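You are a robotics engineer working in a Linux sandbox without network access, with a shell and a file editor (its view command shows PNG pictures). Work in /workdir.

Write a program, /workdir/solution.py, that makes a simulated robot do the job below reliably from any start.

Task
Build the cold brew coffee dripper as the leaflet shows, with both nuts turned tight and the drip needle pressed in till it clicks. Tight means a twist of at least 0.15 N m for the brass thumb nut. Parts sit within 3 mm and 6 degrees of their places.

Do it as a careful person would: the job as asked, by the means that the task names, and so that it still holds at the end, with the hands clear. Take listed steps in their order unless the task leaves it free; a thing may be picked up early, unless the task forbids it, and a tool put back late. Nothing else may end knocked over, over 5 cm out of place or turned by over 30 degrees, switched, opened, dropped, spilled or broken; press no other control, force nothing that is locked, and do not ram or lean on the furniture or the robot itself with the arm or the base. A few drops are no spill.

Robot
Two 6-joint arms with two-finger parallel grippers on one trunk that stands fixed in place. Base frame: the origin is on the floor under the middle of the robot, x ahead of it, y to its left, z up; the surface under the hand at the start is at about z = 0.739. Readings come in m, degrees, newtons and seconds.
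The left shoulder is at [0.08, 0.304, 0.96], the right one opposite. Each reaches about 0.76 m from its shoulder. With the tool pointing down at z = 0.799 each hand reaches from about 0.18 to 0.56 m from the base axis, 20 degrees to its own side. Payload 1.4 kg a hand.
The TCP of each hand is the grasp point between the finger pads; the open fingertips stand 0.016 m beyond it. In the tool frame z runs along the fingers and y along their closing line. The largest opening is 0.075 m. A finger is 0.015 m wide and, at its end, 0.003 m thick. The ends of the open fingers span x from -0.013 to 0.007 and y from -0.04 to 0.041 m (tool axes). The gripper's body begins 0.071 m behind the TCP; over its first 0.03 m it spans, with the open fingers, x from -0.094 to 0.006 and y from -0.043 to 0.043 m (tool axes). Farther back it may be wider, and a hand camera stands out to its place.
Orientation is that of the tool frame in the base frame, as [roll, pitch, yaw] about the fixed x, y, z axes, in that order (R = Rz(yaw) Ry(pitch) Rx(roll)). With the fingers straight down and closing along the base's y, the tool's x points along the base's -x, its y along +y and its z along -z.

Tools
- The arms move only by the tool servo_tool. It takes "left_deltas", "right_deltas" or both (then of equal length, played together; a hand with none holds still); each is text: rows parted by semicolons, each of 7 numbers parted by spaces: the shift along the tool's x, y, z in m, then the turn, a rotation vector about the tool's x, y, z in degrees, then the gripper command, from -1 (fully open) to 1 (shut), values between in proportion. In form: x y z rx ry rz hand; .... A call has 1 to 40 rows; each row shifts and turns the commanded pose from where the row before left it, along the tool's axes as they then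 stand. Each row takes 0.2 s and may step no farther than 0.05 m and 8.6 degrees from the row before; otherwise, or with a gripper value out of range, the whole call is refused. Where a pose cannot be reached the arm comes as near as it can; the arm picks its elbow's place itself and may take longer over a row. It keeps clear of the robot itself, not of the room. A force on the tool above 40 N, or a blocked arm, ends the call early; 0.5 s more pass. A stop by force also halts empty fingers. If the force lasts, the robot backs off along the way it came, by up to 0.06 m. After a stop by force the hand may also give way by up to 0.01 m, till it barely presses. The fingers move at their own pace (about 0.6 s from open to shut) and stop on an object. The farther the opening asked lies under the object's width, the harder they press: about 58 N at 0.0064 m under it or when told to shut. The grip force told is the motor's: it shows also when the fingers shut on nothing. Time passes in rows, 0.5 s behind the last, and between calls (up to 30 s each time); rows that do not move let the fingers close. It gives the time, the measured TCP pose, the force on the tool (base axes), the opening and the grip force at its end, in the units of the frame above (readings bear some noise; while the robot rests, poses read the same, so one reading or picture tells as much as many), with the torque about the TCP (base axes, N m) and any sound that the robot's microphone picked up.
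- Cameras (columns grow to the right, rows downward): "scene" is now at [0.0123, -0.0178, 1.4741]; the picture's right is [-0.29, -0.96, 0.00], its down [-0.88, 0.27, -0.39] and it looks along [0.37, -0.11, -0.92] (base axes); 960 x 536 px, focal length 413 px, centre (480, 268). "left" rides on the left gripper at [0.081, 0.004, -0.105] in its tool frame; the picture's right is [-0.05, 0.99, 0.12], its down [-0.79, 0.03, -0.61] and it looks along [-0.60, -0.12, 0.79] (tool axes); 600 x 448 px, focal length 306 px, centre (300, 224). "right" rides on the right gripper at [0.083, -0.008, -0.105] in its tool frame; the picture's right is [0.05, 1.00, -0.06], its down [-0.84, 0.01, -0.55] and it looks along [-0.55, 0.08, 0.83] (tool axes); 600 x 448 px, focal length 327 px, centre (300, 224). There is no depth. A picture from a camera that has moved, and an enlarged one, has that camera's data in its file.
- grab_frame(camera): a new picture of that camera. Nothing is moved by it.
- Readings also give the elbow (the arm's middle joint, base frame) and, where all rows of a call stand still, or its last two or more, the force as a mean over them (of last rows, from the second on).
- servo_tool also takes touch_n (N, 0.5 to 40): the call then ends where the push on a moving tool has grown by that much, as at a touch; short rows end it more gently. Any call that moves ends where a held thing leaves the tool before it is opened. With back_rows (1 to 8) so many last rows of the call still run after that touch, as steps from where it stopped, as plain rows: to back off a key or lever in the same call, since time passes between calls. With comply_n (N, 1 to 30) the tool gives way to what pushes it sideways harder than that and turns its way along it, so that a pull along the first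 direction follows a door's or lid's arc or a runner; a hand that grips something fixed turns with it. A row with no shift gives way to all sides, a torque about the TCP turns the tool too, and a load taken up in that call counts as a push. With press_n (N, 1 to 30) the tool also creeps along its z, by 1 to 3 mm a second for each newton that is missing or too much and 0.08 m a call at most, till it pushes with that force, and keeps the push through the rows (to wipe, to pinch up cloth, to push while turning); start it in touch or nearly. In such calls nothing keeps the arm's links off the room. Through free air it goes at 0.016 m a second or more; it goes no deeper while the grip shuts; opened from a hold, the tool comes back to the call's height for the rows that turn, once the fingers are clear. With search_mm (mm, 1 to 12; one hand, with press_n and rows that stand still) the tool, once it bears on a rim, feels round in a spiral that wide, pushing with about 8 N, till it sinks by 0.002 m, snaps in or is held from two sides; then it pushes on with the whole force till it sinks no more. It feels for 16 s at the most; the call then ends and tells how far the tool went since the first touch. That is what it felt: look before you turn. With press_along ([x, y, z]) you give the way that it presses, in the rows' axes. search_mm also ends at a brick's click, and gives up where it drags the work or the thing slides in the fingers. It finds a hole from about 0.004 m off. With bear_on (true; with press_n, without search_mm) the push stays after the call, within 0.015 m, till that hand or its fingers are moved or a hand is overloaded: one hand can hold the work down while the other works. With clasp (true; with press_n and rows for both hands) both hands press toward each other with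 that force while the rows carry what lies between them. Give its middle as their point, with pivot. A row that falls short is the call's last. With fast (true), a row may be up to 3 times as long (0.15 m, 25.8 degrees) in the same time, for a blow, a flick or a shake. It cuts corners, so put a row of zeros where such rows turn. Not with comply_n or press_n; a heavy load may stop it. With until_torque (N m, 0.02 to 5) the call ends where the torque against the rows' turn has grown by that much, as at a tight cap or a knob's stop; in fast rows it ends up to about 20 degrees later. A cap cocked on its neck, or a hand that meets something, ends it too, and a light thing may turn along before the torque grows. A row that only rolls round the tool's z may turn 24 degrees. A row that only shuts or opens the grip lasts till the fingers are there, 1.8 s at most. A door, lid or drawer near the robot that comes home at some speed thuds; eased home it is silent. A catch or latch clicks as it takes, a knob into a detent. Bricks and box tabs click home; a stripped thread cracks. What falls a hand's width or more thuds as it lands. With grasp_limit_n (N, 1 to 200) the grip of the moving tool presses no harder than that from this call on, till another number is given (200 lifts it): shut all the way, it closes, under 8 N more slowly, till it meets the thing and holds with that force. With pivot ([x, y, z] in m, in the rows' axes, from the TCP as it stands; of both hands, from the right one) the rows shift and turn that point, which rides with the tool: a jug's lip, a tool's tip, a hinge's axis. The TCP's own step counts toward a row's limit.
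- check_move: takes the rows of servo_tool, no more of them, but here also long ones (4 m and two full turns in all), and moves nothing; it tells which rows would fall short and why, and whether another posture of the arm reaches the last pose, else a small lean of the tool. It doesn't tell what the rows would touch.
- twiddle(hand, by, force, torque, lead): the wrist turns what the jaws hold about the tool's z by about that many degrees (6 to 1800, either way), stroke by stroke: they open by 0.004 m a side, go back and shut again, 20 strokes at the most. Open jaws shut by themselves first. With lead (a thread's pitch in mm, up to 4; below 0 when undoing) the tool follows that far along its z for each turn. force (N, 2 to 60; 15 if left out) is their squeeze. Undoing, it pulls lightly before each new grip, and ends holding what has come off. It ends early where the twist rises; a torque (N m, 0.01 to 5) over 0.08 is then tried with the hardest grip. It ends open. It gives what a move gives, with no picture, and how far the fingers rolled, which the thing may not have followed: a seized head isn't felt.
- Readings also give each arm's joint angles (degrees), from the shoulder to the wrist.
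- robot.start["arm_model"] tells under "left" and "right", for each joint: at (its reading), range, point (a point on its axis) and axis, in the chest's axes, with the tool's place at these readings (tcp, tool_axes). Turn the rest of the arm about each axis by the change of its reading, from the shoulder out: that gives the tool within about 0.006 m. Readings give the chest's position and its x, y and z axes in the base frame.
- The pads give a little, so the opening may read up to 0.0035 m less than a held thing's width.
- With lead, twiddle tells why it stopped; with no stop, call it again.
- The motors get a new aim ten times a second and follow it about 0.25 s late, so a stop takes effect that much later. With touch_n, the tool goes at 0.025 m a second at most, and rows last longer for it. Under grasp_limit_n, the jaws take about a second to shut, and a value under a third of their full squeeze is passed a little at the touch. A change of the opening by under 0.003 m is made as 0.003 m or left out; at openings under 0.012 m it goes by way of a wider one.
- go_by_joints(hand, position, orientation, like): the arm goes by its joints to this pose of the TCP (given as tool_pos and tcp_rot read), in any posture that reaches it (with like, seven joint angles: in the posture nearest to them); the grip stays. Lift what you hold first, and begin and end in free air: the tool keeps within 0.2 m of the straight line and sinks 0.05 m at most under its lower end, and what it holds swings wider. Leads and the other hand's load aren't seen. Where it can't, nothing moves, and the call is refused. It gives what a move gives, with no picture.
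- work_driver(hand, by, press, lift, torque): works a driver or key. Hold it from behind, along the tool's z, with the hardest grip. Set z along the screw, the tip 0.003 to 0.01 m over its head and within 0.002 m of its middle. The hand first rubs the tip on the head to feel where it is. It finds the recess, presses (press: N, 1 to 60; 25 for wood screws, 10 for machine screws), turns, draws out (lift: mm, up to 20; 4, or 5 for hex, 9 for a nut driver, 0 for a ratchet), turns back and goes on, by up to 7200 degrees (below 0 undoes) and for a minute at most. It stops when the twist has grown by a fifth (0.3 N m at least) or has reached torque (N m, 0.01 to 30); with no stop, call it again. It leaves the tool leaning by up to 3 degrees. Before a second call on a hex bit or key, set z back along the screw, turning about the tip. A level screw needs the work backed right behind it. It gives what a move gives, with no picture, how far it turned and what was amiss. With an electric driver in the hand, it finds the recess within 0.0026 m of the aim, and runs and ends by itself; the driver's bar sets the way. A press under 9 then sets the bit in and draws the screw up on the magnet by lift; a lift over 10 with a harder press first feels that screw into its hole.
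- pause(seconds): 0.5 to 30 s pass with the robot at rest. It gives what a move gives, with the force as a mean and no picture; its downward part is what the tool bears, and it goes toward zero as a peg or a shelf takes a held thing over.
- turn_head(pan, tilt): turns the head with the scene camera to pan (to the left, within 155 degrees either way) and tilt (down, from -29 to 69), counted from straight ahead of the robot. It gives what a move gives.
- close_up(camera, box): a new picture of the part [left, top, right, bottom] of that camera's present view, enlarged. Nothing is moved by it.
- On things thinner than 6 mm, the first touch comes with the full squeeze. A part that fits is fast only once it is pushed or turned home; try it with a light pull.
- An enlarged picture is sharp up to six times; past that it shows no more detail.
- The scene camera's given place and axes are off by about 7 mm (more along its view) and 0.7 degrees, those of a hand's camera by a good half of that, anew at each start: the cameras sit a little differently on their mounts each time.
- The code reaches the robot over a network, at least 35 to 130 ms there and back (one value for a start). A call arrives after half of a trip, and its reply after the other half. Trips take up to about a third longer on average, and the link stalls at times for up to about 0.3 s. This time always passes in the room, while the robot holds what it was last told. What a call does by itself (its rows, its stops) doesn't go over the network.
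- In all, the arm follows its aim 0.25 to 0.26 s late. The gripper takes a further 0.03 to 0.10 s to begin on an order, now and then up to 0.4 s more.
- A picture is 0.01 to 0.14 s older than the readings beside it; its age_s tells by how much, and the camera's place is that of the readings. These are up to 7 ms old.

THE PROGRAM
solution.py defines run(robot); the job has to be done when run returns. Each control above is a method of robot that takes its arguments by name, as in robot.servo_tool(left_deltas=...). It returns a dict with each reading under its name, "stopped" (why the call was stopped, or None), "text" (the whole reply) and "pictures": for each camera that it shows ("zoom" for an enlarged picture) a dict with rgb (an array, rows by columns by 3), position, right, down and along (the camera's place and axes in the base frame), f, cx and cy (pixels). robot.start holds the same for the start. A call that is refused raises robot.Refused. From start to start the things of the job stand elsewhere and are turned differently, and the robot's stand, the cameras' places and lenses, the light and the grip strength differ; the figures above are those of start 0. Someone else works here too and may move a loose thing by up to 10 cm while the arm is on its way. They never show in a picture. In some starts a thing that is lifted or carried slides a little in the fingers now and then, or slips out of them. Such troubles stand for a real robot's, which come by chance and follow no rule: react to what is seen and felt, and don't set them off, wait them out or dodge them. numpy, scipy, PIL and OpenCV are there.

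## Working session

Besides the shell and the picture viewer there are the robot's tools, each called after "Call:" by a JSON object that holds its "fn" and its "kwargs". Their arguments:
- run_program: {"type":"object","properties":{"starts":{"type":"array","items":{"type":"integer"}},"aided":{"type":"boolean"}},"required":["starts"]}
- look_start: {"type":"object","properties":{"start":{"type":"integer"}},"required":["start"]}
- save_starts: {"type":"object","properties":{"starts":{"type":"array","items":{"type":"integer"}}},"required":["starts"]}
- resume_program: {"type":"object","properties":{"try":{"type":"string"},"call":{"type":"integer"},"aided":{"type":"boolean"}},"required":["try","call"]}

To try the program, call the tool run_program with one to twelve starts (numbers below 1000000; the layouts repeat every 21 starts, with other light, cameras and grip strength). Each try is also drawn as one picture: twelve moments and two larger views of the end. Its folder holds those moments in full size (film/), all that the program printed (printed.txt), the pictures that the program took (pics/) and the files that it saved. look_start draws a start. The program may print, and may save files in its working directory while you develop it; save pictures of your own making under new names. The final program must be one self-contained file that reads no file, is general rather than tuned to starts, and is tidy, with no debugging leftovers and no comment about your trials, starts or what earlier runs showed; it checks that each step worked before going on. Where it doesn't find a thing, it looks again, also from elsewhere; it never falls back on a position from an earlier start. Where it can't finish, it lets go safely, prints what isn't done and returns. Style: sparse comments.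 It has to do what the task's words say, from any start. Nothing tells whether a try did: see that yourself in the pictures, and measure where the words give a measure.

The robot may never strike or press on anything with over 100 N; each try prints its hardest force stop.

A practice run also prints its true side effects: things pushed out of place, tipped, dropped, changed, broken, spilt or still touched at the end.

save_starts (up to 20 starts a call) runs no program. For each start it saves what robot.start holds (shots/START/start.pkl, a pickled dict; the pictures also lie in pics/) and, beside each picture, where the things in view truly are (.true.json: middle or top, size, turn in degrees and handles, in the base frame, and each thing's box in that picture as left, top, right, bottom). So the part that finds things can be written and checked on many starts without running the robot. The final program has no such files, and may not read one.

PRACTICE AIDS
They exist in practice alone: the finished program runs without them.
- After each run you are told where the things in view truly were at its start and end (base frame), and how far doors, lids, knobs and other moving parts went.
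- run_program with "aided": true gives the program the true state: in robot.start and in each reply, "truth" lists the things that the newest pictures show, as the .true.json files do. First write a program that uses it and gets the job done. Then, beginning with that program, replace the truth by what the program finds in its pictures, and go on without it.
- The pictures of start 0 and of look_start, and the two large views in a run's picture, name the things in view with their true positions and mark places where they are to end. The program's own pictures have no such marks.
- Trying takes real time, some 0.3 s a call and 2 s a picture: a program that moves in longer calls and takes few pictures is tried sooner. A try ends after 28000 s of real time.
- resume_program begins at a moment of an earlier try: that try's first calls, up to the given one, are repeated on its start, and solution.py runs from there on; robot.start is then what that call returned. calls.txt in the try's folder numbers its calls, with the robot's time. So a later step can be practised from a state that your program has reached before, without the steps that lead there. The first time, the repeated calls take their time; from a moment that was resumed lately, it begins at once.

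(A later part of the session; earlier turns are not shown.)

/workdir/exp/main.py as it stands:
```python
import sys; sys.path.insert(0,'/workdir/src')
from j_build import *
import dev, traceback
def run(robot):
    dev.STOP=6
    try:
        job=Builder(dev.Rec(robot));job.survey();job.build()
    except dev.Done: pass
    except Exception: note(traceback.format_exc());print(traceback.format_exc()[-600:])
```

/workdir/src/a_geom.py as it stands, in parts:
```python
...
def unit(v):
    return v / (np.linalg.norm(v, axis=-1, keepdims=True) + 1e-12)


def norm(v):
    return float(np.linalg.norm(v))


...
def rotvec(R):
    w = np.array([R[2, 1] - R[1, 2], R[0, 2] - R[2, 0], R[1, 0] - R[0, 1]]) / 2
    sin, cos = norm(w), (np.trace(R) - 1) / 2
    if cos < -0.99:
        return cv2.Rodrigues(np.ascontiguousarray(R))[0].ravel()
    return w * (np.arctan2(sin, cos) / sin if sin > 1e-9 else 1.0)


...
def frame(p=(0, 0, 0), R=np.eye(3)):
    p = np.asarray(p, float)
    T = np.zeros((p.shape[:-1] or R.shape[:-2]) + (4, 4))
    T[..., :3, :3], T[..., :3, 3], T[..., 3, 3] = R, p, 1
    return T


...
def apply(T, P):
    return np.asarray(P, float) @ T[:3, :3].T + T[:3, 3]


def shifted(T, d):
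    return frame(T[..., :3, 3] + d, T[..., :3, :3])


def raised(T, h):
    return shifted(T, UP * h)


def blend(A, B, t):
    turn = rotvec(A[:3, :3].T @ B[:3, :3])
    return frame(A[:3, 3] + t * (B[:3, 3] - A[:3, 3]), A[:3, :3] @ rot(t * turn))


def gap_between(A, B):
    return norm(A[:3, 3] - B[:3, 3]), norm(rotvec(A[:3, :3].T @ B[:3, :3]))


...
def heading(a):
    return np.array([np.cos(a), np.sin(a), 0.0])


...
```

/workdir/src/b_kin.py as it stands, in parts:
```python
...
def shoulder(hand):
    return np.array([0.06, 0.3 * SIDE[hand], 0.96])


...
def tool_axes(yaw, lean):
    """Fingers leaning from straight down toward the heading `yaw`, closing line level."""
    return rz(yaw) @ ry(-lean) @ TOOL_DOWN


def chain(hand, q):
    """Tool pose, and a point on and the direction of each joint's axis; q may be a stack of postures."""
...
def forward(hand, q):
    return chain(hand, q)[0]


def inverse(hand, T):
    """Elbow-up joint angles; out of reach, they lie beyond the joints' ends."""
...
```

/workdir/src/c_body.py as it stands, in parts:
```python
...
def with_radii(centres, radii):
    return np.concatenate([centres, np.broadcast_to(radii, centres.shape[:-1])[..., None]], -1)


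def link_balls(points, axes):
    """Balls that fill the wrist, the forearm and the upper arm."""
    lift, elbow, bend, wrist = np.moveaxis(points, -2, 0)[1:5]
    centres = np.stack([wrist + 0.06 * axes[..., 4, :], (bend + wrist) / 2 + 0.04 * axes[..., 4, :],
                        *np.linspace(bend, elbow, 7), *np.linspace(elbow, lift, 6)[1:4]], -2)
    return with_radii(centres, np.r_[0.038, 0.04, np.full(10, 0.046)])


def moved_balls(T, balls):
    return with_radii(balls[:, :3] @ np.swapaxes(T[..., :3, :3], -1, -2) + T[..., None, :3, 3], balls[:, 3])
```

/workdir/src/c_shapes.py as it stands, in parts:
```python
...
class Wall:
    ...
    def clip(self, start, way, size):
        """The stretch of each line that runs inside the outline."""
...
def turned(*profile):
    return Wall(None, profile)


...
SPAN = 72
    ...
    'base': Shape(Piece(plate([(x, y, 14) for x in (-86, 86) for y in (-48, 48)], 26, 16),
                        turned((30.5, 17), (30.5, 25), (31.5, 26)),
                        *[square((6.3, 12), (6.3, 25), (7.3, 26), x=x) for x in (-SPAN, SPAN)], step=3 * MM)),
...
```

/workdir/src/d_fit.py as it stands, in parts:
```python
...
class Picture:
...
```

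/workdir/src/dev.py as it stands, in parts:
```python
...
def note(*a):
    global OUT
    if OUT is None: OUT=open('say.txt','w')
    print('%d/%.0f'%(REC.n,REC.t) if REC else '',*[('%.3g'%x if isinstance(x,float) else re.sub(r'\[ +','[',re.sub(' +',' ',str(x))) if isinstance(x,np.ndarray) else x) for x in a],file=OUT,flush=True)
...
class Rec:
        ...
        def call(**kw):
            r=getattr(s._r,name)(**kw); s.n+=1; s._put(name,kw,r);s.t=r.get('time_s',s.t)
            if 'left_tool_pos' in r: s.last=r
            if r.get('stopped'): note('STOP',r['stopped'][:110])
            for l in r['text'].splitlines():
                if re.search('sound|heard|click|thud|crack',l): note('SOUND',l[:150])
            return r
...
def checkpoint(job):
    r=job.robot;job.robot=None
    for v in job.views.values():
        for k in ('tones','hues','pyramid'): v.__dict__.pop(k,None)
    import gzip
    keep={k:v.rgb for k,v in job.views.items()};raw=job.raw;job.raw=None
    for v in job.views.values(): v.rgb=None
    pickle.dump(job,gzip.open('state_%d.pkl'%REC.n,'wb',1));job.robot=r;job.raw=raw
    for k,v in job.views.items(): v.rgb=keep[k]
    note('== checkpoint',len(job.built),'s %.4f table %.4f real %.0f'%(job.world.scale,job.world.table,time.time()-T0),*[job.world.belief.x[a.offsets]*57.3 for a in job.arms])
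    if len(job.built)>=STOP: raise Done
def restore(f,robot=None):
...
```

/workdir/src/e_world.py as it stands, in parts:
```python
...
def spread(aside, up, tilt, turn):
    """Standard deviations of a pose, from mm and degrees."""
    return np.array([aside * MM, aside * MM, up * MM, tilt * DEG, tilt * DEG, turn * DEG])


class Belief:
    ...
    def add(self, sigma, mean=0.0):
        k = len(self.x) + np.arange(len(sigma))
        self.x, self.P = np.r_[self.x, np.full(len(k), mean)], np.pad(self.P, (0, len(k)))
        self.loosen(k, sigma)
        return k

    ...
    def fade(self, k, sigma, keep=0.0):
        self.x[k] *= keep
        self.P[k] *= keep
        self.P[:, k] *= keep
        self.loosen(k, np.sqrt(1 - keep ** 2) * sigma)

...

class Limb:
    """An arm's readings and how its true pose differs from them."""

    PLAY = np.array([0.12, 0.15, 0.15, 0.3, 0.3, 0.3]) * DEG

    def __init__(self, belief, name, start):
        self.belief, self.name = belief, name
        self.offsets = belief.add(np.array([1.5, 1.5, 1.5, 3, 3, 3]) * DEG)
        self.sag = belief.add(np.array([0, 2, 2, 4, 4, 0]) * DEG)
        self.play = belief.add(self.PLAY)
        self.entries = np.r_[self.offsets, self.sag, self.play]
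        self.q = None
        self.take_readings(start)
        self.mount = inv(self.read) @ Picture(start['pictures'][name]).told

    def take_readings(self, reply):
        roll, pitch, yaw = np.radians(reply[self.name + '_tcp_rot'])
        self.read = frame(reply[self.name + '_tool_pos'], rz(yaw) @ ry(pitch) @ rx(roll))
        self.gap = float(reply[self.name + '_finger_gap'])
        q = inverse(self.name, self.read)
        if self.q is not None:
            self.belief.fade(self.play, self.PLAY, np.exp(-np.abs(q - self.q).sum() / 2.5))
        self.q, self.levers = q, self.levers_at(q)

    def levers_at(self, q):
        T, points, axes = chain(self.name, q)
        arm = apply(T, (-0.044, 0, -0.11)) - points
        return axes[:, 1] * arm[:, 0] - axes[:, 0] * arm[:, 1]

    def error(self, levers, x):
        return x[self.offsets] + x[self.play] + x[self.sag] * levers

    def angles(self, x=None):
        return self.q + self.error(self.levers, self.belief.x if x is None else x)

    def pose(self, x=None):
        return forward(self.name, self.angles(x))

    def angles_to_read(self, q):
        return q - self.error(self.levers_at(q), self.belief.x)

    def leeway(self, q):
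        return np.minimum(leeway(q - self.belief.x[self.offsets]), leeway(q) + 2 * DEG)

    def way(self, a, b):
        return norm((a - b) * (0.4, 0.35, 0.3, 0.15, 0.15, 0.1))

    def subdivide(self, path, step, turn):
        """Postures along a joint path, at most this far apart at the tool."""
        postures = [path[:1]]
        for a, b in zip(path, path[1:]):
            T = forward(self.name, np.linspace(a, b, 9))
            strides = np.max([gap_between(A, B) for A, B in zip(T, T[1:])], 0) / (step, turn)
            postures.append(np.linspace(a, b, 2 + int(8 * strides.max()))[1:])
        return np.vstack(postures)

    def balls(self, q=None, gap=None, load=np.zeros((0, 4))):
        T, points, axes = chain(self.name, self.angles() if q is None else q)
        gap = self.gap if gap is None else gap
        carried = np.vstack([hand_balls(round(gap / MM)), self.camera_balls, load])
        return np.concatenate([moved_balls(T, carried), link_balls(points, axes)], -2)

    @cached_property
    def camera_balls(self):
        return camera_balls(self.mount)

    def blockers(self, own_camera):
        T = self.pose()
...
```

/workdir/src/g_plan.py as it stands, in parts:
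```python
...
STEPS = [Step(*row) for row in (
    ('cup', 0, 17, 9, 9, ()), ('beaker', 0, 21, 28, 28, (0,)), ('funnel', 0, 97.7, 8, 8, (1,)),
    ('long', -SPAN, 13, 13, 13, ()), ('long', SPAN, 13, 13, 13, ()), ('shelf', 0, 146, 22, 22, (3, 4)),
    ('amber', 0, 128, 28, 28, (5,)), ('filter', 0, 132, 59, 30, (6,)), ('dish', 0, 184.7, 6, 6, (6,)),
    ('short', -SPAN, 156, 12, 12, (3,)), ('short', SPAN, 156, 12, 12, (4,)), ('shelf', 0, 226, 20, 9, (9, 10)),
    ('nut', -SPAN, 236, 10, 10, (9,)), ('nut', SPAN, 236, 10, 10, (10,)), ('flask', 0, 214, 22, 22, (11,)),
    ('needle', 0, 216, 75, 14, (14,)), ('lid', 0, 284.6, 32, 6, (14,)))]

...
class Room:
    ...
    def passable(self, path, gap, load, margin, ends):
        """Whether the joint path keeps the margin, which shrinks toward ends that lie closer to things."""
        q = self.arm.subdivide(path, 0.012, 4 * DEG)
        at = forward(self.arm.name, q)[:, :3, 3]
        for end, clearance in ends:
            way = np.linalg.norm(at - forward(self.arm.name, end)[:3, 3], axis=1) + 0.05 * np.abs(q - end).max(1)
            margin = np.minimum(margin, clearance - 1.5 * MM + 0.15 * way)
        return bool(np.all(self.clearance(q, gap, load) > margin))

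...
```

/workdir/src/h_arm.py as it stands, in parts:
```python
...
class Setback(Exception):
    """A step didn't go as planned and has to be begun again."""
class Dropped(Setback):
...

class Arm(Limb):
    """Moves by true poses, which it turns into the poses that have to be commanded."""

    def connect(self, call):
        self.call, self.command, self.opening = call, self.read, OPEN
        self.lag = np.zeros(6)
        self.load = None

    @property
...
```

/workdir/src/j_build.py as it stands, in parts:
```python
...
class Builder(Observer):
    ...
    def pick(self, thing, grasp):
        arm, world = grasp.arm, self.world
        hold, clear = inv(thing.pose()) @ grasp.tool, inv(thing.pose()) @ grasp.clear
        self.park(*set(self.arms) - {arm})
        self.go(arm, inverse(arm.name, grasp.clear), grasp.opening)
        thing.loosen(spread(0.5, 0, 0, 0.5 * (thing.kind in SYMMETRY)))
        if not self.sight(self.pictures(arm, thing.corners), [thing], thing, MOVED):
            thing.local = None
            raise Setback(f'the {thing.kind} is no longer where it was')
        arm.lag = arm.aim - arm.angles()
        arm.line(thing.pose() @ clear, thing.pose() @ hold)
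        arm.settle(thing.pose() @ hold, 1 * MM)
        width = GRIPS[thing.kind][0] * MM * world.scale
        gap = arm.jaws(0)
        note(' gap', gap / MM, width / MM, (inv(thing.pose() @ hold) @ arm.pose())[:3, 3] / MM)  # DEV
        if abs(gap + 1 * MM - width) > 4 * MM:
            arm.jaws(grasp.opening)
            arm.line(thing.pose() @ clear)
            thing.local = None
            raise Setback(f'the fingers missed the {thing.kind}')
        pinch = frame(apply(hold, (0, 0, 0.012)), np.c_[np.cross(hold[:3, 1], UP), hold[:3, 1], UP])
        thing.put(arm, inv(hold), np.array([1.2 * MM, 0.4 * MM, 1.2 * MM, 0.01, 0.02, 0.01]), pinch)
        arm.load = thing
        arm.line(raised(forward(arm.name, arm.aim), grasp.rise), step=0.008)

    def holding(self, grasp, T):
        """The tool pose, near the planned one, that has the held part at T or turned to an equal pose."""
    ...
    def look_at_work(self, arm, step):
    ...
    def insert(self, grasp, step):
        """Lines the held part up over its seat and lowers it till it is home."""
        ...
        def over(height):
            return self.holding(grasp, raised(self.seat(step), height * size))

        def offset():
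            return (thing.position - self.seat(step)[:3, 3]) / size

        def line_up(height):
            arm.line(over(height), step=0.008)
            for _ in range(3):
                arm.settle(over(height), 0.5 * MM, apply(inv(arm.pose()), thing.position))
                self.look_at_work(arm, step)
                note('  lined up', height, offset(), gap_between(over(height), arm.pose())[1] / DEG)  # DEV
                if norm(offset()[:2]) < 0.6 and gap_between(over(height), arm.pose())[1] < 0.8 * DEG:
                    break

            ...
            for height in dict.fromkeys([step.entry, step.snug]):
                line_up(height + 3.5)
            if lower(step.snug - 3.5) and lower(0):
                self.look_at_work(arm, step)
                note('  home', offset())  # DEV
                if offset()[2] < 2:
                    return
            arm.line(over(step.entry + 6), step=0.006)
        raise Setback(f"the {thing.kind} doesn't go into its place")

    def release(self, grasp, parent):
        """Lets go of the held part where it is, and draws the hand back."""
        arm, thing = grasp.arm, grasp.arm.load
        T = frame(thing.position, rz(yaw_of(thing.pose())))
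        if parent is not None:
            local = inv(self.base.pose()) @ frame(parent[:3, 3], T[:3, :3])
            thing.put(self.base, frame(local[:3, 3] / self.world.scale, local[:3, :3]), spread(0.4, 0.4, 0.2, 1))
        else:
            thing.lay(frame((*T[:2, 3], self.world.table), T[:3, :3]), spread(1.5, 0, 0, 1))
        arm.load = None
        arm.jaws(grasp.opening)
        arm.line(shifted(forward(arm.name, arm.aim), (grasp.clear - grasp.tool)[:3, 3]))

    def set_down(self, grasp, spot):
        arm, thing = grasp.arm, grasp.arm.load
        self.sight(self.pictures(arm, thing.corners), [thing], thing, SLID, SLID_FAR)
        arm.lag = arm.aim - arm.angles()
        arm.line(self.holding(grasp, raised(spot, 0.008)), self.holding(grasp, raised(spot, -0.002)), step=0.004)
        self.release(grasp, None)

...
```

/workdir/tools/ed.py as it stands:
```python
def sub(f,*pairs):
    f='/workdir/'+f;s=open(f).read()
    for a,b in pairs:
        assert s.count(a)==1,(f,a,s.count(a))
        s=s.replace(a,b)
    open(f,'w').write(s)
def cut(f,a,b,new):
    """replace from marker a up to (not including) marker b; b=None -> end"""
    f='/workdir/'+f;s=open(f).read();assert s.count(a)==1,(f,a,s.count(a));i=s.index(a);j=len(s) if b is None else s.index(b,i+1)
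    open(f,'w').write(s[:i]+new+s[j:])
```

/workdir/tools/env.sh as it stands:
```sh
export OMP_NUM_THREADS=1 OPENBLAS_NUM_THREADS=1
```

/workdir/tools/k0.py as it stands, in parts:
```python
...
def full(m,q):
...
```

View /workdir/pics/m.png

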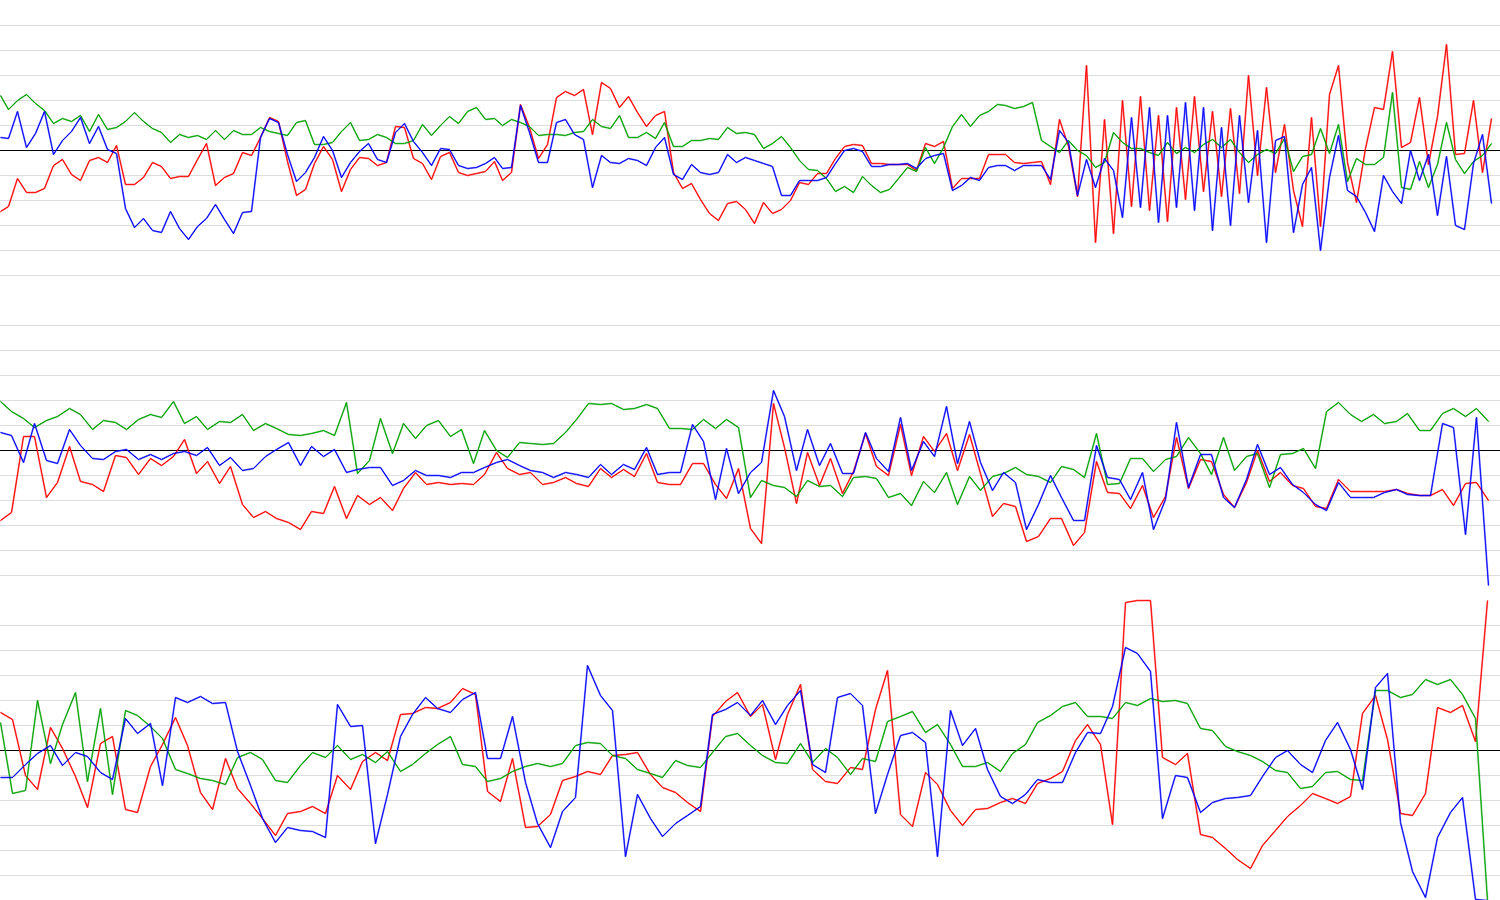

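```bash
cd /workdir && . tools/env.sh
python - <<'E'
import sys,re; sys.path.insert(0,'tools')
from ed import *
cut('src/e_world.py','class Limb:','    def way(self','''class Limb:
    """An arm's readings and how its true pose differs from them."""

    PLAY = np.array([0.1, 0.1, 0.1, 0.14, 0.12, 0.15]) * DEG
    BACKLASH = np.array([0.11, 0.05, 0.05, 0.05, 0.07, 0.06]) * DEG

    def __init__(self, belief, name, start):
        self.belief, self.name = belief, name
        self.footing = belief.add(np.array([17, 3, 3, 0.2, 0.4, 0]) * spread(1, 1, 1, 1), (0, 0, 0, 0, -1.2 * DEG, 0))
        self.offsets = belief.add(np.array([1.2, 1.5, 1.5, 3.5, 3, 3]) * DEG)
        self.sag = belief.add(np.array([0, 1, 1.5, 2.5, 2.5, 0]) * DEG, np.array([0, 1.5, -1, 10, 14, 0]) * DEG)
        self.play = belief.add(self.PLAY)
        self.entries = np.r_[self.footing, self.offsets, self.sag, self.play]
        self.q, self.slack = None, np.zeros(6)
        self.take_readings(start)
        self.mount = inv(self.read) @ Picture(start['pictures'][name]).told

    def take_readings(self, reply):
        roll, pitch, yaw = np.radians(reply[self.name + '_tcp_rot'])
        self.read = frame(reply[self.name + '_tool_pos'], rz(yaw) @ ry(pitch) @ rx(roll))
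        self.gap = float(reply[self.name + '_finger_gap'])
        self.force, self.torque = (np.array(reply[self.name + key], float) for key in ('_contact_force', '_ft_torque'))
        q = inverse(self.name, self.read)
        if self.q is not None:
            moved = np.abs(q - self.q).sum()
            self.belief.fade(self.play, self.PLAY, np.exp(-moved / 2 - min(0.2, 30 * moved)))
            self.slack = np.clip(self.slack - (q - self.q), -self.BACKLASH, self.BACKLASH)
        self.q, self.levers = q, self.levers_at(q)

    def levers_at(self, q):
        T, points, axes = chain(self.name, q)
        arm = apply(T, (-0.044, 0, -0.11)) - points
        return axes[:, 1] * arm[:, 0] - axes[:, 0] * arm[:, 1]

    def error(self, levers, x):
        return x[self.offsets] + x[self.play] + x[self.sag] * levers + self.slack

    def angles(self, x=None):
        return self.q + self.error(self.levers, self.belief.x if x is None else x)

    def stand(self, x=None):
        shift, turn = (self.belief.x if x is None else x)[self.footing].reshape(2, 3)
        return frame(shoulder(self.name) + shift, rot(turn)) @ frame(-shoulder(self.name))

    def pose(self, x=None):
        return self.stand(x) @ forward(self.name, self.angles(x))

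    def tool(self, q):
        return self.stand() @ forward(self.name, q)

    def posture(self, T):
        return inverse(self.name, inv(self.stand()) @ T)

    def angles_to_read(self, q):
        return q - self.error(self.levers_at(q - self.belief.x[self.offsets]), self.belief.x)

    def leeway(self, q):
        return np.minimum(leeway(q - self.belief.x[self.offsets]), leeway(q) + 2 * DEG)

''')
sub('src/e_world.py',("        return np.concatenate([moved_balls(T, carried), link_balls(points, axes)], -2)",
"        balls = np.concatenate([moved_balls(T, carried), link_balls(points, axes)], -2)\n        return with_radii(apply(self.stand(), balls[..., :3]), balls[..., 3])"),
("np.r_[self.x, np.full(len(k), mean)]","np.r_[self.x, np.zeros(len(k)) + mean]"))
for f in ('g_plan','i_sight','j_build'):
    s=open(f'src/{f}.py').read()
    s=s.replace('forward(self.arm.name, ','self.arm.tool(').replace('forward(arm.name, ','arm.tool(').replace('inverse(arm.name, ','arm.posture(')
    open(f'src/{f}.py','w').write(s)
cut('src/h_arm.py','class Arm(Limb):',None,'''TIPS = np.array([0, 0, 0.016])


class Arm(Limb):
    """Moves by true poses, which it turns into the poses that have to be commanded."""

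    FRICTION = np.array([0.05, 0.3, 0.12, 0.45, 0.45, 0.48]) * DEG

    def connect(self, call):
        self.call, self.opening, self.load = call, OPEN, None
        self.command = self.read
        self.relax()

    def relax(self):
        """Takes the place where the arm has got to as the place where it is meant to be."""
        self.meant, self.sense, self.trim = self.q, np.zeros(6), np.zeros(6)

    @property
    def aim(self):
        """The true posture that the present command stands for."""
        return self.meant + self.error(self.levers_at(self.meant), self.belief.x)

    @property
    def parked(self):
        a = SIDE[self.name] * 65 * DEG
        return inverse(self.name, frame(shoulder(self.name) + 0.25 * heading(a) + UP * 0.05, tool_axes(a, 0)))

    def send(self, commands, **options):
        reply = None
        for k in range(0, len(commands), 40):
            rows = []
            for T in commands[k:k + 40]:
                D, self.command = inv(self.command) @ T, T
                row = (*D[:3, 3], *rotvec(D[:3, :3]) / DEG, 1 - 2 * self.opening / OPEN)
                rows.append(' '.join(f'{value:.6f}' for value in row))
            reply = self.call('servo_tool', **{self.name + '_deltas': '; '.join(rows)}, **options)
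            if reply['stopped']:
                self.command = self.read
                self.relax()
                if self.load and 'left the tool' in reply['stopped']:
                    raise Dropped(f'the {self.load.kind} slipped out of the fingers')
                if not {'touch_n', 'until_torque'} & set(options):
                    raise Setback(reply['stopped'])
                break
        return reply

    def follow(self, postures, **options):
        """Goes through these true postures, one in each row, with each joint's command ahead by its friction."""
        commands, last = [], self.command
        for q in map(self.angles_to_read, postures):
            self.sense, self.meant = np.clip(self.sense + (q - self.meant) / (0.25 * DEG), -1, 1), q
            T = forward(self.name, np.clip(q + self.sense * self.FRICTION + self.trim, JOINT_LOW, JOINT_HIGH))
            count = 1 + int(np.max(np.divide(gap_between(last, T), (0.048, 8.3 * DEG))))
            commands += [blend(last, T, (k + 1) / count) for k in range(count)]
            last = T
        return self.send(commands, **options)

    def travel(self, path):
        postures = []
        for a, b in zip(path, path[1:]):
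            stretch = self.subdivide(np.array([a, b]), 0.032 if self.load else 0.042, 7.5 * DEG)
            postures += [(2 * a + stretch[1]) / 3, *(stretch[1:-1]), (stretch[-2] + 2 * b) / 3, b]
        self.trim = np.zeros(6)
        self.follow(postures + postures[-1:])

    def straight(self, start, *poses, step):
        """Postures from pose to pose, at most `step` apart."""
        way = []
        for A, B in zip((start,) + poses, poses):
            count = 1 + int(np.max(np.divide(gap_between(A, B), (step, 6 * DEG))))
            way += [blend(A, B, (k + 1) / count) for k in range(count)]
        return list(self.posture(np.array(way)))

    def line(self, *poses, step=0.012, **options):
        postures = self.straight(self.tool(self.aim), *poses, step=step)
        return self.follow(postures + postures[-1:], **options)

    def stroke(self, T, run_up=0.007 * UP):
        """Comes to T with every joint from one side. What that misses by repeats, and is allowed for from then on."""
        start = self.posture(shifted(T, run_up)) + np.array([0.35, 0, 0, 0, -0.7, 0.7]) * DEG
        postures = self.straight(self.tool(self.aim), self.tool(start), step=0.01)
        self.follow(postures + list(start + np.outer((0, 0.35, 0.65, 0.87, 1, 1), self.posture(T) - start)))

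    def learn(self):
        self.trim = np.clip(self.trim + 0.8 * (self.meant - self.q), -1.5 * DEG, 1.5 * DEG)

    def settle(self, T, within, run_up=0.007 * UP):
        for k in range(4):
            self.stroke(T, run_up)
            miss = apply(self.pose(), TIPS) - apply(T, TIPS)
            note('   settle', miss / MM, gap_between(T, self.pose())[1] / DEG, self.trim / DEG)  # DEV
            if norm(miss) < within * (1 + k / 3):
                return
            self.learn()

    def jaws(self, opening):
        self.opening = opening
        self.send([self.command])
        return self.gap
''')
E
cat > solution.py <<'E'
import sys; sys.path.insert(0,'/workdir/src')
from j_build import *
import dev, traceback
def run(robot):
    dev.LIMIT=600
    job=Builder(dev.Rec(robot));w=job.world
    for arm in job.arms:
        s=SIDE[arm.name]
        for r,z,lean in ((.3,.95,5),(.45,.95,20),(.55,.98,45),(.42,1.05,40)):
            a=s*60*DEG;T=frame(shoulder(arm.name)*(1,1,0)+r*heading(a)+UP*z,tool_axes(a,lean*DEG))
            arm.travel([arm.aim,arm.posture(raised(T,.03))])
            m=lambda T:rz(-a)@(apply(arm.pose(),TIPS)-apply(T,TIPS))/MM
            out=[]
            for k in range(4):
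                if k: arm.learn()
                arm.stroke(T);out.append(m(T))
            note(r,z,lean,*[o.round(1) for o in out],gap_between(T,arm.pose())[1]/DEG);out=[]
            for d in (3,6,10,20):
                arm.line(raised(T,-d*MM),step=.0016);out.append(m(raised(T,-d*MM)))
            arm.line(T);out.append(m(T))
            note('        on',*[o.round(1) for o in out])
E
```

```text
(no output)
```

Call:
{"fn": "run_program", "kwargs": {"starts": [0]}}

```text
start 0: the program ran to its end; ended at 146 s after 80 calls; force stops 0; side effects: none; picture: runs/019_start0/film.png
truly, at the start (base frame, m): dripper base middle [0.34, -0.094, 0.751], turned 158.0 degrees; long post middle [0.594, 0.16, 0.817], turned 37.0 degrees; short post middle [0.621, 0.126, 0.799], turned -153.0 degrees; long post middle [0.568, 0.194, 0.817], turned 132.0 degrees; short post middle [0.647, 0.091, 0.799], turned -153.0 degrees; dripper shelf middle [0.404, -0.267, 0.759], turned 22.0 degrees; dripper shelf middle [0.417, -0.369, 0.759], turned 7.0 degrees; cork cup middle [0.363, 0.232, 0.754], turned 92.0 degrees; coffee beaker middle [0.513, -0.195, 0.778], turned -154.0 degrees; beaker funnel middle [0.596, -0.047, 0.749], turned 152.0 degrees; amber grounds glass middle [0.333, 0.144, 0.768], turned -126.0 degrees; steel filter middle [0.245, -0.319, 0.762], turned -57.0 degrees; shower dish middle [0.278, -0.606, 0.747], turned -30.0 degrees; blue water flask middle [0.511, -0.013, 0.775], turned -23.0 degrees; flask lid middle [0.289, 0.312, 0.746], turned 169.0 degrees; brass thumb nut middle [0.389, -0.533, 0.746], turned 91.0 degrees
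truly, at the end (base frame, m): dripper base middle [0.34, -0.094, 0.751], turned 158.0 degrees; long post middle [0.594, 0.16, 0.817], turned 37.0 degrees; short post middle [0.621, 0.126, 0.799], turned -153.0 degrees; long post middle [0.568, 0.194, 0.817], turned 132.0 degrees; short post middle [0.647, 0.091, 0.799], turned -153.0 degrees; dripper shelf middle [0.404, -0.267, 0.759], turned 22.0 degrees; dripper shelf middle [0.417, -0.369, 0.759], turned 7.0 degrees; cork cup middle [0.363, 0.232, 0.754], turned 92.0 degrees; coffee beaker middle [0.513, -0.195, 0.778], turned -154.0 degrees; beaker funnel middle [0.596, -0.047, 0.749], turned 152.0 degrees; amber grounds glass middle [0.333, 0.144, 0.768], turned -126.0 degrees; steel filter middle [0.245, -0.319, 0.762], turned -57.0 degrees; shower dish middle [0.278, -0.606, 0.747], turned -30.0 degrees; blue water flask middle [0.511, -0.013, 0.775], turned -23.0 degrees; flask lid middle [0.289, 0.312, 0.746], turned 169.0 degrees; brass thumb nut middle [0.389, -0.533, 0.746], turned 91.0 degrees
```

```bash
cd /workdir && cat runs/019_start0/say.txt
```

```text
5/11 0.3 0.95 5 [0.4 0.5 -0. ] [-0.2 0.4 -0.2] [-0.5 0.4 -1. ] [-0.3 -0.2 0. ] 0.131
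10/19         on [1. -0.9 1.7] [1. -1. 1.] [0.5 -1. 0.8] [1.1 -1.2 0.5] [0.7 -0.8 1.2]
15/29 0.45 0.95 20 [0.5 -0.7 1.1] [-0.8 -0.1 -0.7] [-0.1 0.1 2.4] [0.2 -0.2 -1.2] 0.187
20/37         on [0.8 -0.1 1.5] [0.5 -0.2 0.5] [0.5 0.2 1.4] [0.4 0.4 -0.1] [0.8 0.7 -3. ]
25/47 0.55 0.98 45 [-0.7 -0.6 -1.7] [0.3 -0.8 -1. ] [-0.2 -0.6 0.3] [-1. -0.6 0.3] 0.165
30/55         on [-0.7 -0.2 1.2] [-0.5 0.3 0.3] [-0.1 0.8 1.9] [-0.2 0.8 -0.4] [1.5 0.1 0.7]
35/66 0.42 1.05 40 [-1.8 -0. 0.6] [-0.4 -0.4 0.7] [0. -0.6 -1.3] [-0. -0.1 -0.1] 0.0798
40/73         on [-0.2 0.3 1.1] [-0.3 0.3 0.6] [-0.6 0.3 0.4] [-0.2 0.3 0.7] [2. 0.3 -0.6]
45/84 0.3 0.95 5 [-0. 0.3 -1.4] [-0.1 -1.1 -1.5] [-0. -0.6 1.3] [0.3 -0.2 0.5] 0.283
50/92         on [0. -0.1 0.6] [-0. -0. 0.1] [0.4 0.7 0.7] [-0.1 0.9 0.7] [-0.2 0.8 0.6]
55/102 0.45 0.95 20 [1.2 -0.8 1.6] [-0.6 -0.6 1.2] [-0.8 -0.4 1. ] [0.4 -0.3 1.1] 0.198
60/110         on [-0.2 0.1 -1.3] [-0.1 0. -0.5] [0.2 0.1 -0.3] [0.1 0.1 -0.5] [0.5 -0. -3.2]
65/120 0.55 0.98 45 [-0.8 0.3 -3.1] [-0.2 -0. 0.7] [0.6 -0. 0.5] [0.1 0.6 -0.7] 0.155
70/128         on [0.5 0.3 1.3] [-0.1 -0.3 2. ] [0.3 -0. 1.1] [0.1 0.2 2.8] [1.5 -0.1 -0.6]
75/138 0.42 1.05 40 [-1.1 -0. 0.5] [-0.3 -0.3 0.6] [0.1 0.6 -1.6] [-0.8 0.7 -1.3] 0.156
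80/146         on [-0.8 0.5 0.7] [-0.1 0.3 0.5] [-0.5 0.4 0.5] [0. 0.7 0.8] [0.7 0.4 -0.3]
```

```bash
cd /workdir && . tools/env.sh && python - <<'E'
import sys,re; sys.path.insert(0,'tools')
from ed import *
sub('src/c_shapes.py',("turned((30.5, 17), (30.5, 25)","turned((30.5, 12), (30.5, 25)"))
cut('src/g_plan.py',"    ('cup', 0, 17, 9","    ('long', -SPAN","    ('cup', 0, 12, 14, 14, ()), ('beaker', 0, 16, 28, 28, (0,)), ('funnel', 0, 92.7, 8, 8, (1,)),\n")
sub('src/g_plan.py',("('shelf', 0, 226, 20, 9,","('shelf', 0, 226, 20, 20,"),("('lid', 0, 284.6, 32, 6,","('lid', 0, 284.6, 32, 32,"))
sub('src/j_build.py',("""        arm.lag = arm.aim - arm.angles()
        arm.line(thing.pose() @ clear, thing.pose() @ hold)
        arm.settle(thing.pose() @ hold, 1 * MM)
""","""        arm.line(thing.pose() @ clear)
        arm.settle(thing.pose() @ hold, 1.4 * MM, 0.007 * unit((grasp.clear - grasp.tool)[:3, 3]))
"""),("""        arm.lag = arm.aim - arm.angles()
        arm.line(self.holding(grasp, raised(spot, 0.008))""","""        arm.line(self.holding(grasp, raised(spot, 0.008))"""),
("""        arm.load = None
        arm.jaws(grasp.opening)
""","""        arm.load = None
        arm.relax()
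        arm.follow([arm.aim])
        arm.jaws(grasp.opening)
"""))
cut('src/j_build.py',"        def line_up(height):","        raise Setback(f\"the {thing.kind} doesn't go",'''        def line_up(aside):
            for k in range(4):
                arm.stroke(shifted(over(step.snug + 4), aside))
                self.look_at_work(arm, step)
                note('  lined up', offset(), gap_between(over(0), arm.pose())[1] / DEG)  # DEV
                if max(norm(offset()[:2] - aside[:2] / MM), gap_between(over(0), arm.pose())[1] / (0.7 * DEG)) < 1 + k / 4:
                    return
                arm.learn()

        self.look_at_work(arm, step)
        arm.line(over(max(offset()[2], step.entry + 8)))
        for attempt in range(8):
            aside = 1.3 * MM * (attempt > 1) * heading(2.4 * attempt)
            line_up(aside)
            arm.line(shifted(over(step.snug + 2), aside), shifted(over(step.snug - 6.5), aside), step=0.0016)
            note('  entered', offset(), arm.force)  # DEV
            if offset()[2] < step.snug - 2.5:
                arm.line(over(-5), step=0.0025)
                note('  down', offset(), arm.force)  # DEV
                self.look_at_work(arm, step)
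                note('  home', offset())  # DEV
                if offset()[2] < 2:
                    return
''')
sub('src/dev.py',("    if len(job.built)>=STOP","""    T=REC.truth;b=[t for t in T if 'base' in t['name']]
    if b:
        b=b[0];s=b['size'][0]/.2;a=np.radians(b['yaw']);R=np.array([[np.cos(a),np.sin(a)],[-np.sin(a),np.cos(a)]])
        note('   truth s %.3f'%s,b['centre'],b['yaw'],*['%s %s %s t%.0f;'%(t['name'].split()[-1],(d*1000/s).round(),((np.array(t['foot_top_z'])-b['foot_top_z'][0])*1000/s).round(1),t.get('tilt',0)) for t in T if t is not b and np.all(np.abs(d:=R@(np.array(t['centre'])-b['centre'])[:2])<(.1,.06))])
    if len(job.built)>=STOP"""))
sub('exp/main.py',('STOP=6','STOP=12'))
E
cp exp/main.py solution.py; (timeout 900 python exp/detall.py > /tmp/det.txt 2>&1; grep ' st ' /tmp/det.txt | cut -c1-150; tail -3 /tmp/det.txt | cut -c1-200)
```

```text
   st 105 lay 0 s true 0.935 lost [] off []
   st 106 lay 1 s true 1.080 lost [] off []
   st 107 lay 2 s true 1.020 lost [] off []
   st 108 lay 3 s true 0.935 lost [] off []
   st 110 lay 5 s true 0.935 lost [] off []
   st 109 lay 4 s true 0.955 lost [] off []
   st 112 lay 7 s true 0.960 lost [] off []
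   st 111 lay 6 s true 1.055 lost ['amber'] off ['amber 9000']
   st 113 lay 8 s true 1.070 lost [] off []
   st 114 lay 9 s true 1.060 lost [] off []
   st 115 lay 10 s true 0.930 lost [] off []
   st 116 lay 11 s true 1.025 lost [] off []
   st 117 lay 12 s true 1.015 lost [] off []
   st 118 lay 13 s true 0.955 lost [] off []
   st 119 lay 14 s true 1.025 lost [] off []
   st 120 lay 15 s true 0.995 lost [] off []
   st 121 lay 16 s true 1.020 lost [] off []
   st 122 lay 17 s true 1.055 lost [] off []
   st 123 lay 18 s true 0.935 lost [] off []
   st 124 lay 19 s true 0.930 lost [] off []
   st 125 lay 20 s true 0.955 lost ['beaker'] off ['beaker 9000']
   st 124 lay 19 s true 0.930 lost [] off []
runs/012_start125 s 0.932 table 0.7469 t 9.5
   st 125 lay 20 s true 0.955 lost ['beaker'] off ['beaker 9000']
```

```bash
cd /workdir && . tools/env.sh && timeout 300 python exp/mock.py 0 2
```

```text
0 built 17 sim 579 calls 274 cpu 13 
2 built 17 sim 569 calls 269 cpu 11 
```

Call:
{"fn": "run_program", "kwargs": {"starts": [0,2], "aided": true}}

```text
start 0: the program ran to its end; ended at 517 s after 388 calls; force stops 0; side effects: none; picture: runs/020_start0/film.png
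truly, at the start (base frame, m): dripper base middle [0.34, -0.094, 0.751], turned 158.0 degrees; long post middle [0.594, 0.16, 0.817], turned 37.0 degrees; short post middle [0.621, 0.126, 0.799], turned -153.0 degrees; long post middle [0.568, 0.194, 0.817], turned 132.0 degrees; short post middle [0.647, 0.091, 0.799], turned -153.0 degrees; dripper shelf middle [0.404, -0.267, 0.759], turned 22.0 degrees; dripper shelf middle [0.417, -0.369, 0.759], turned 7.0 degrees; cork cup middle [0.363, 0.232, 0.754], turned 92.0 degrees; coffee beaker middle [0.513, -0.195, 0.778], turned -154.0 degrees; beaker funnel middle [0.596, -0.047, 0.749], turned 152.0 degrees; amber grounds glass middle [0.333, 0.144, 0.768], turned -126.0 degrees; steel filter middle [0.245, -0.319, 0.762], turned -57.0 degrees; shower dish middle [0.278, -0.606, 0.747], turned -30.0 degrees; blue water flask middle [0.511, -0.013, 0.775], turned -23.0 degrees; flask lid middle [0.289, 0.312, 0.746], turned 169.0 degrees; brass thumb nut middle [0.389, -0.533, 0.746], turned 91.0 degrees
truly, at the end (base frame, m): dripper base middle [0.34, -0.094, 0.751], turned 158.0 degrees; long post middle [0.278, -0.069, 0.823], turned -22.0 degrees; short post middle [0.403, -0.119, 0.926], turned -112.0 degrees; long post middle [0.403, -0.12, 0.823], turned 158.0 degrees; short post middle [0.278, -0.068, 0.926], turned -112.0 degrees; dripper shelf middle [0.34, -0.094, 0.954], turned -22.0 degrees; dripper shelf middle [0.341, -0.094, 0.879], turned -22.0 degrees; cork cup middle [0.34, -0.094, 0.765], turned 23.0 degrees; coffee beaker middle [0.341, -0.094, 0.793], turned -131.0 degrees; beaker funnel middle [0.341, -0.093, 0.836], turned -167.0 degrees; amber grounds glass middle [0.34, -0.094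, 0.887], turned -148.0 degrees; steel filter middle [0.34, -0.095, 0.885], turned 60.0 degrees; shower dish middle [0.34, -0.095, 0.919], turned 62.0 degrees; blue water flask middle [0.511, -0.013, 0.775], turned -23.0 degrees; flask lid middle [0.289, 0.312, 0.746], turned 169.0 degrees; brass thumb nut middle [0.389, -0.533, 0.746], turned 91.0 degrees

start 2: the program ran to its end; ended at 458 s after 331 calls; force stops 0; side effects: none; picture: runs/020_start2/film.png
truly, at the start (base frame, m): dripper base middle [0.36, 0.052, 0.757], turned -87.0 degrees; long post middle [0.605, 0.218, 0.829], turned 86.0 degrees; short post middle [0.608, 0.171, 0.809], turned -4.0 degrees; long post middle [0.601, 0.265, 0.829], turned -90.0 degrees; short post middle [0.612, 0.124, 0.809], turned 6.0 degrees; dripper shelf middle [0.358, -0.154, 0.766], turned -166.0 degrees; dripper shelf middle [0.379, -0.271, 0.766], turned -161.0 degrees; cork cup middle [0.558, -0.26, 0.76], turned -155.0 degrees; coffee beaker middle [0.438, 0.294, 0.787], turned 84.0 degrees; beaker funnel middle [0.558, -0.421, 0.755], turned -98.0 degrees; amber grounds glass middle [0.333, 0.206, 0.776], turned -107.0 degrees; steel filter middle [0.551, 0.413, 0.769], turned -80.0 degrees; shower dish middle [0.537, 0.046, 0.753], turned 113.0 degrees; blue water flask middle [0.516, -0.147, 0.783], turned -97.0 degrees; flask lid middle [0.327, 0.409, 0.752], turned -162.0 degrees; brass thumb nut middle [0.407, -0.47, 0.752], turned -122.0 degrees
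truly, at the end (base frame, m): dripper base middle [0.36, 0.052, 0.757], turned -87.0 degrees; long post middle [0.357, 0.125, 0.836], turned 93.0 degrees; short post middle [0.364, -0.022, 0.948], turned -87.0 degrees; long post middle [0.364, -0.022, 0.836], turned -177.0 degrees; short post middle [0.357, 0.125, 0.948], turned 3.0 degrees; dripper shelf middle [0.36, 0.051, 0.978], turned -87.0 degrees; dripper shelf middle [0.361, 0.052, 0.897], turned -87.0 degrees; cork cup middle [0.36, 0.052, 0.772], turned -110.0 degrees; coffee beaker middle [0.359, 0.052, 0.803], turned 45.0 degrees; beaker funnel middle [0.359, 0.053, 0.85], turned -35.0 degrees; amber grounds glass middle [0.361, 0.052, 0.905], turned 158.0 degrees; steel filter middle [0.361, 0.052, 0.903], turned -132.0 degrees; shower dish middle [0.362, 0.051, 0.941], turned 117.0 degrees; blue water flask middle [0.516, -0.147, 0.783], turned -97.0 degrees; flask lid middle [0.327, 0.409, 0.752], turned -162.0 degrees; brass thumb nut middle [0.407, -0.47, 0.752], turned -122.0 degrees
```

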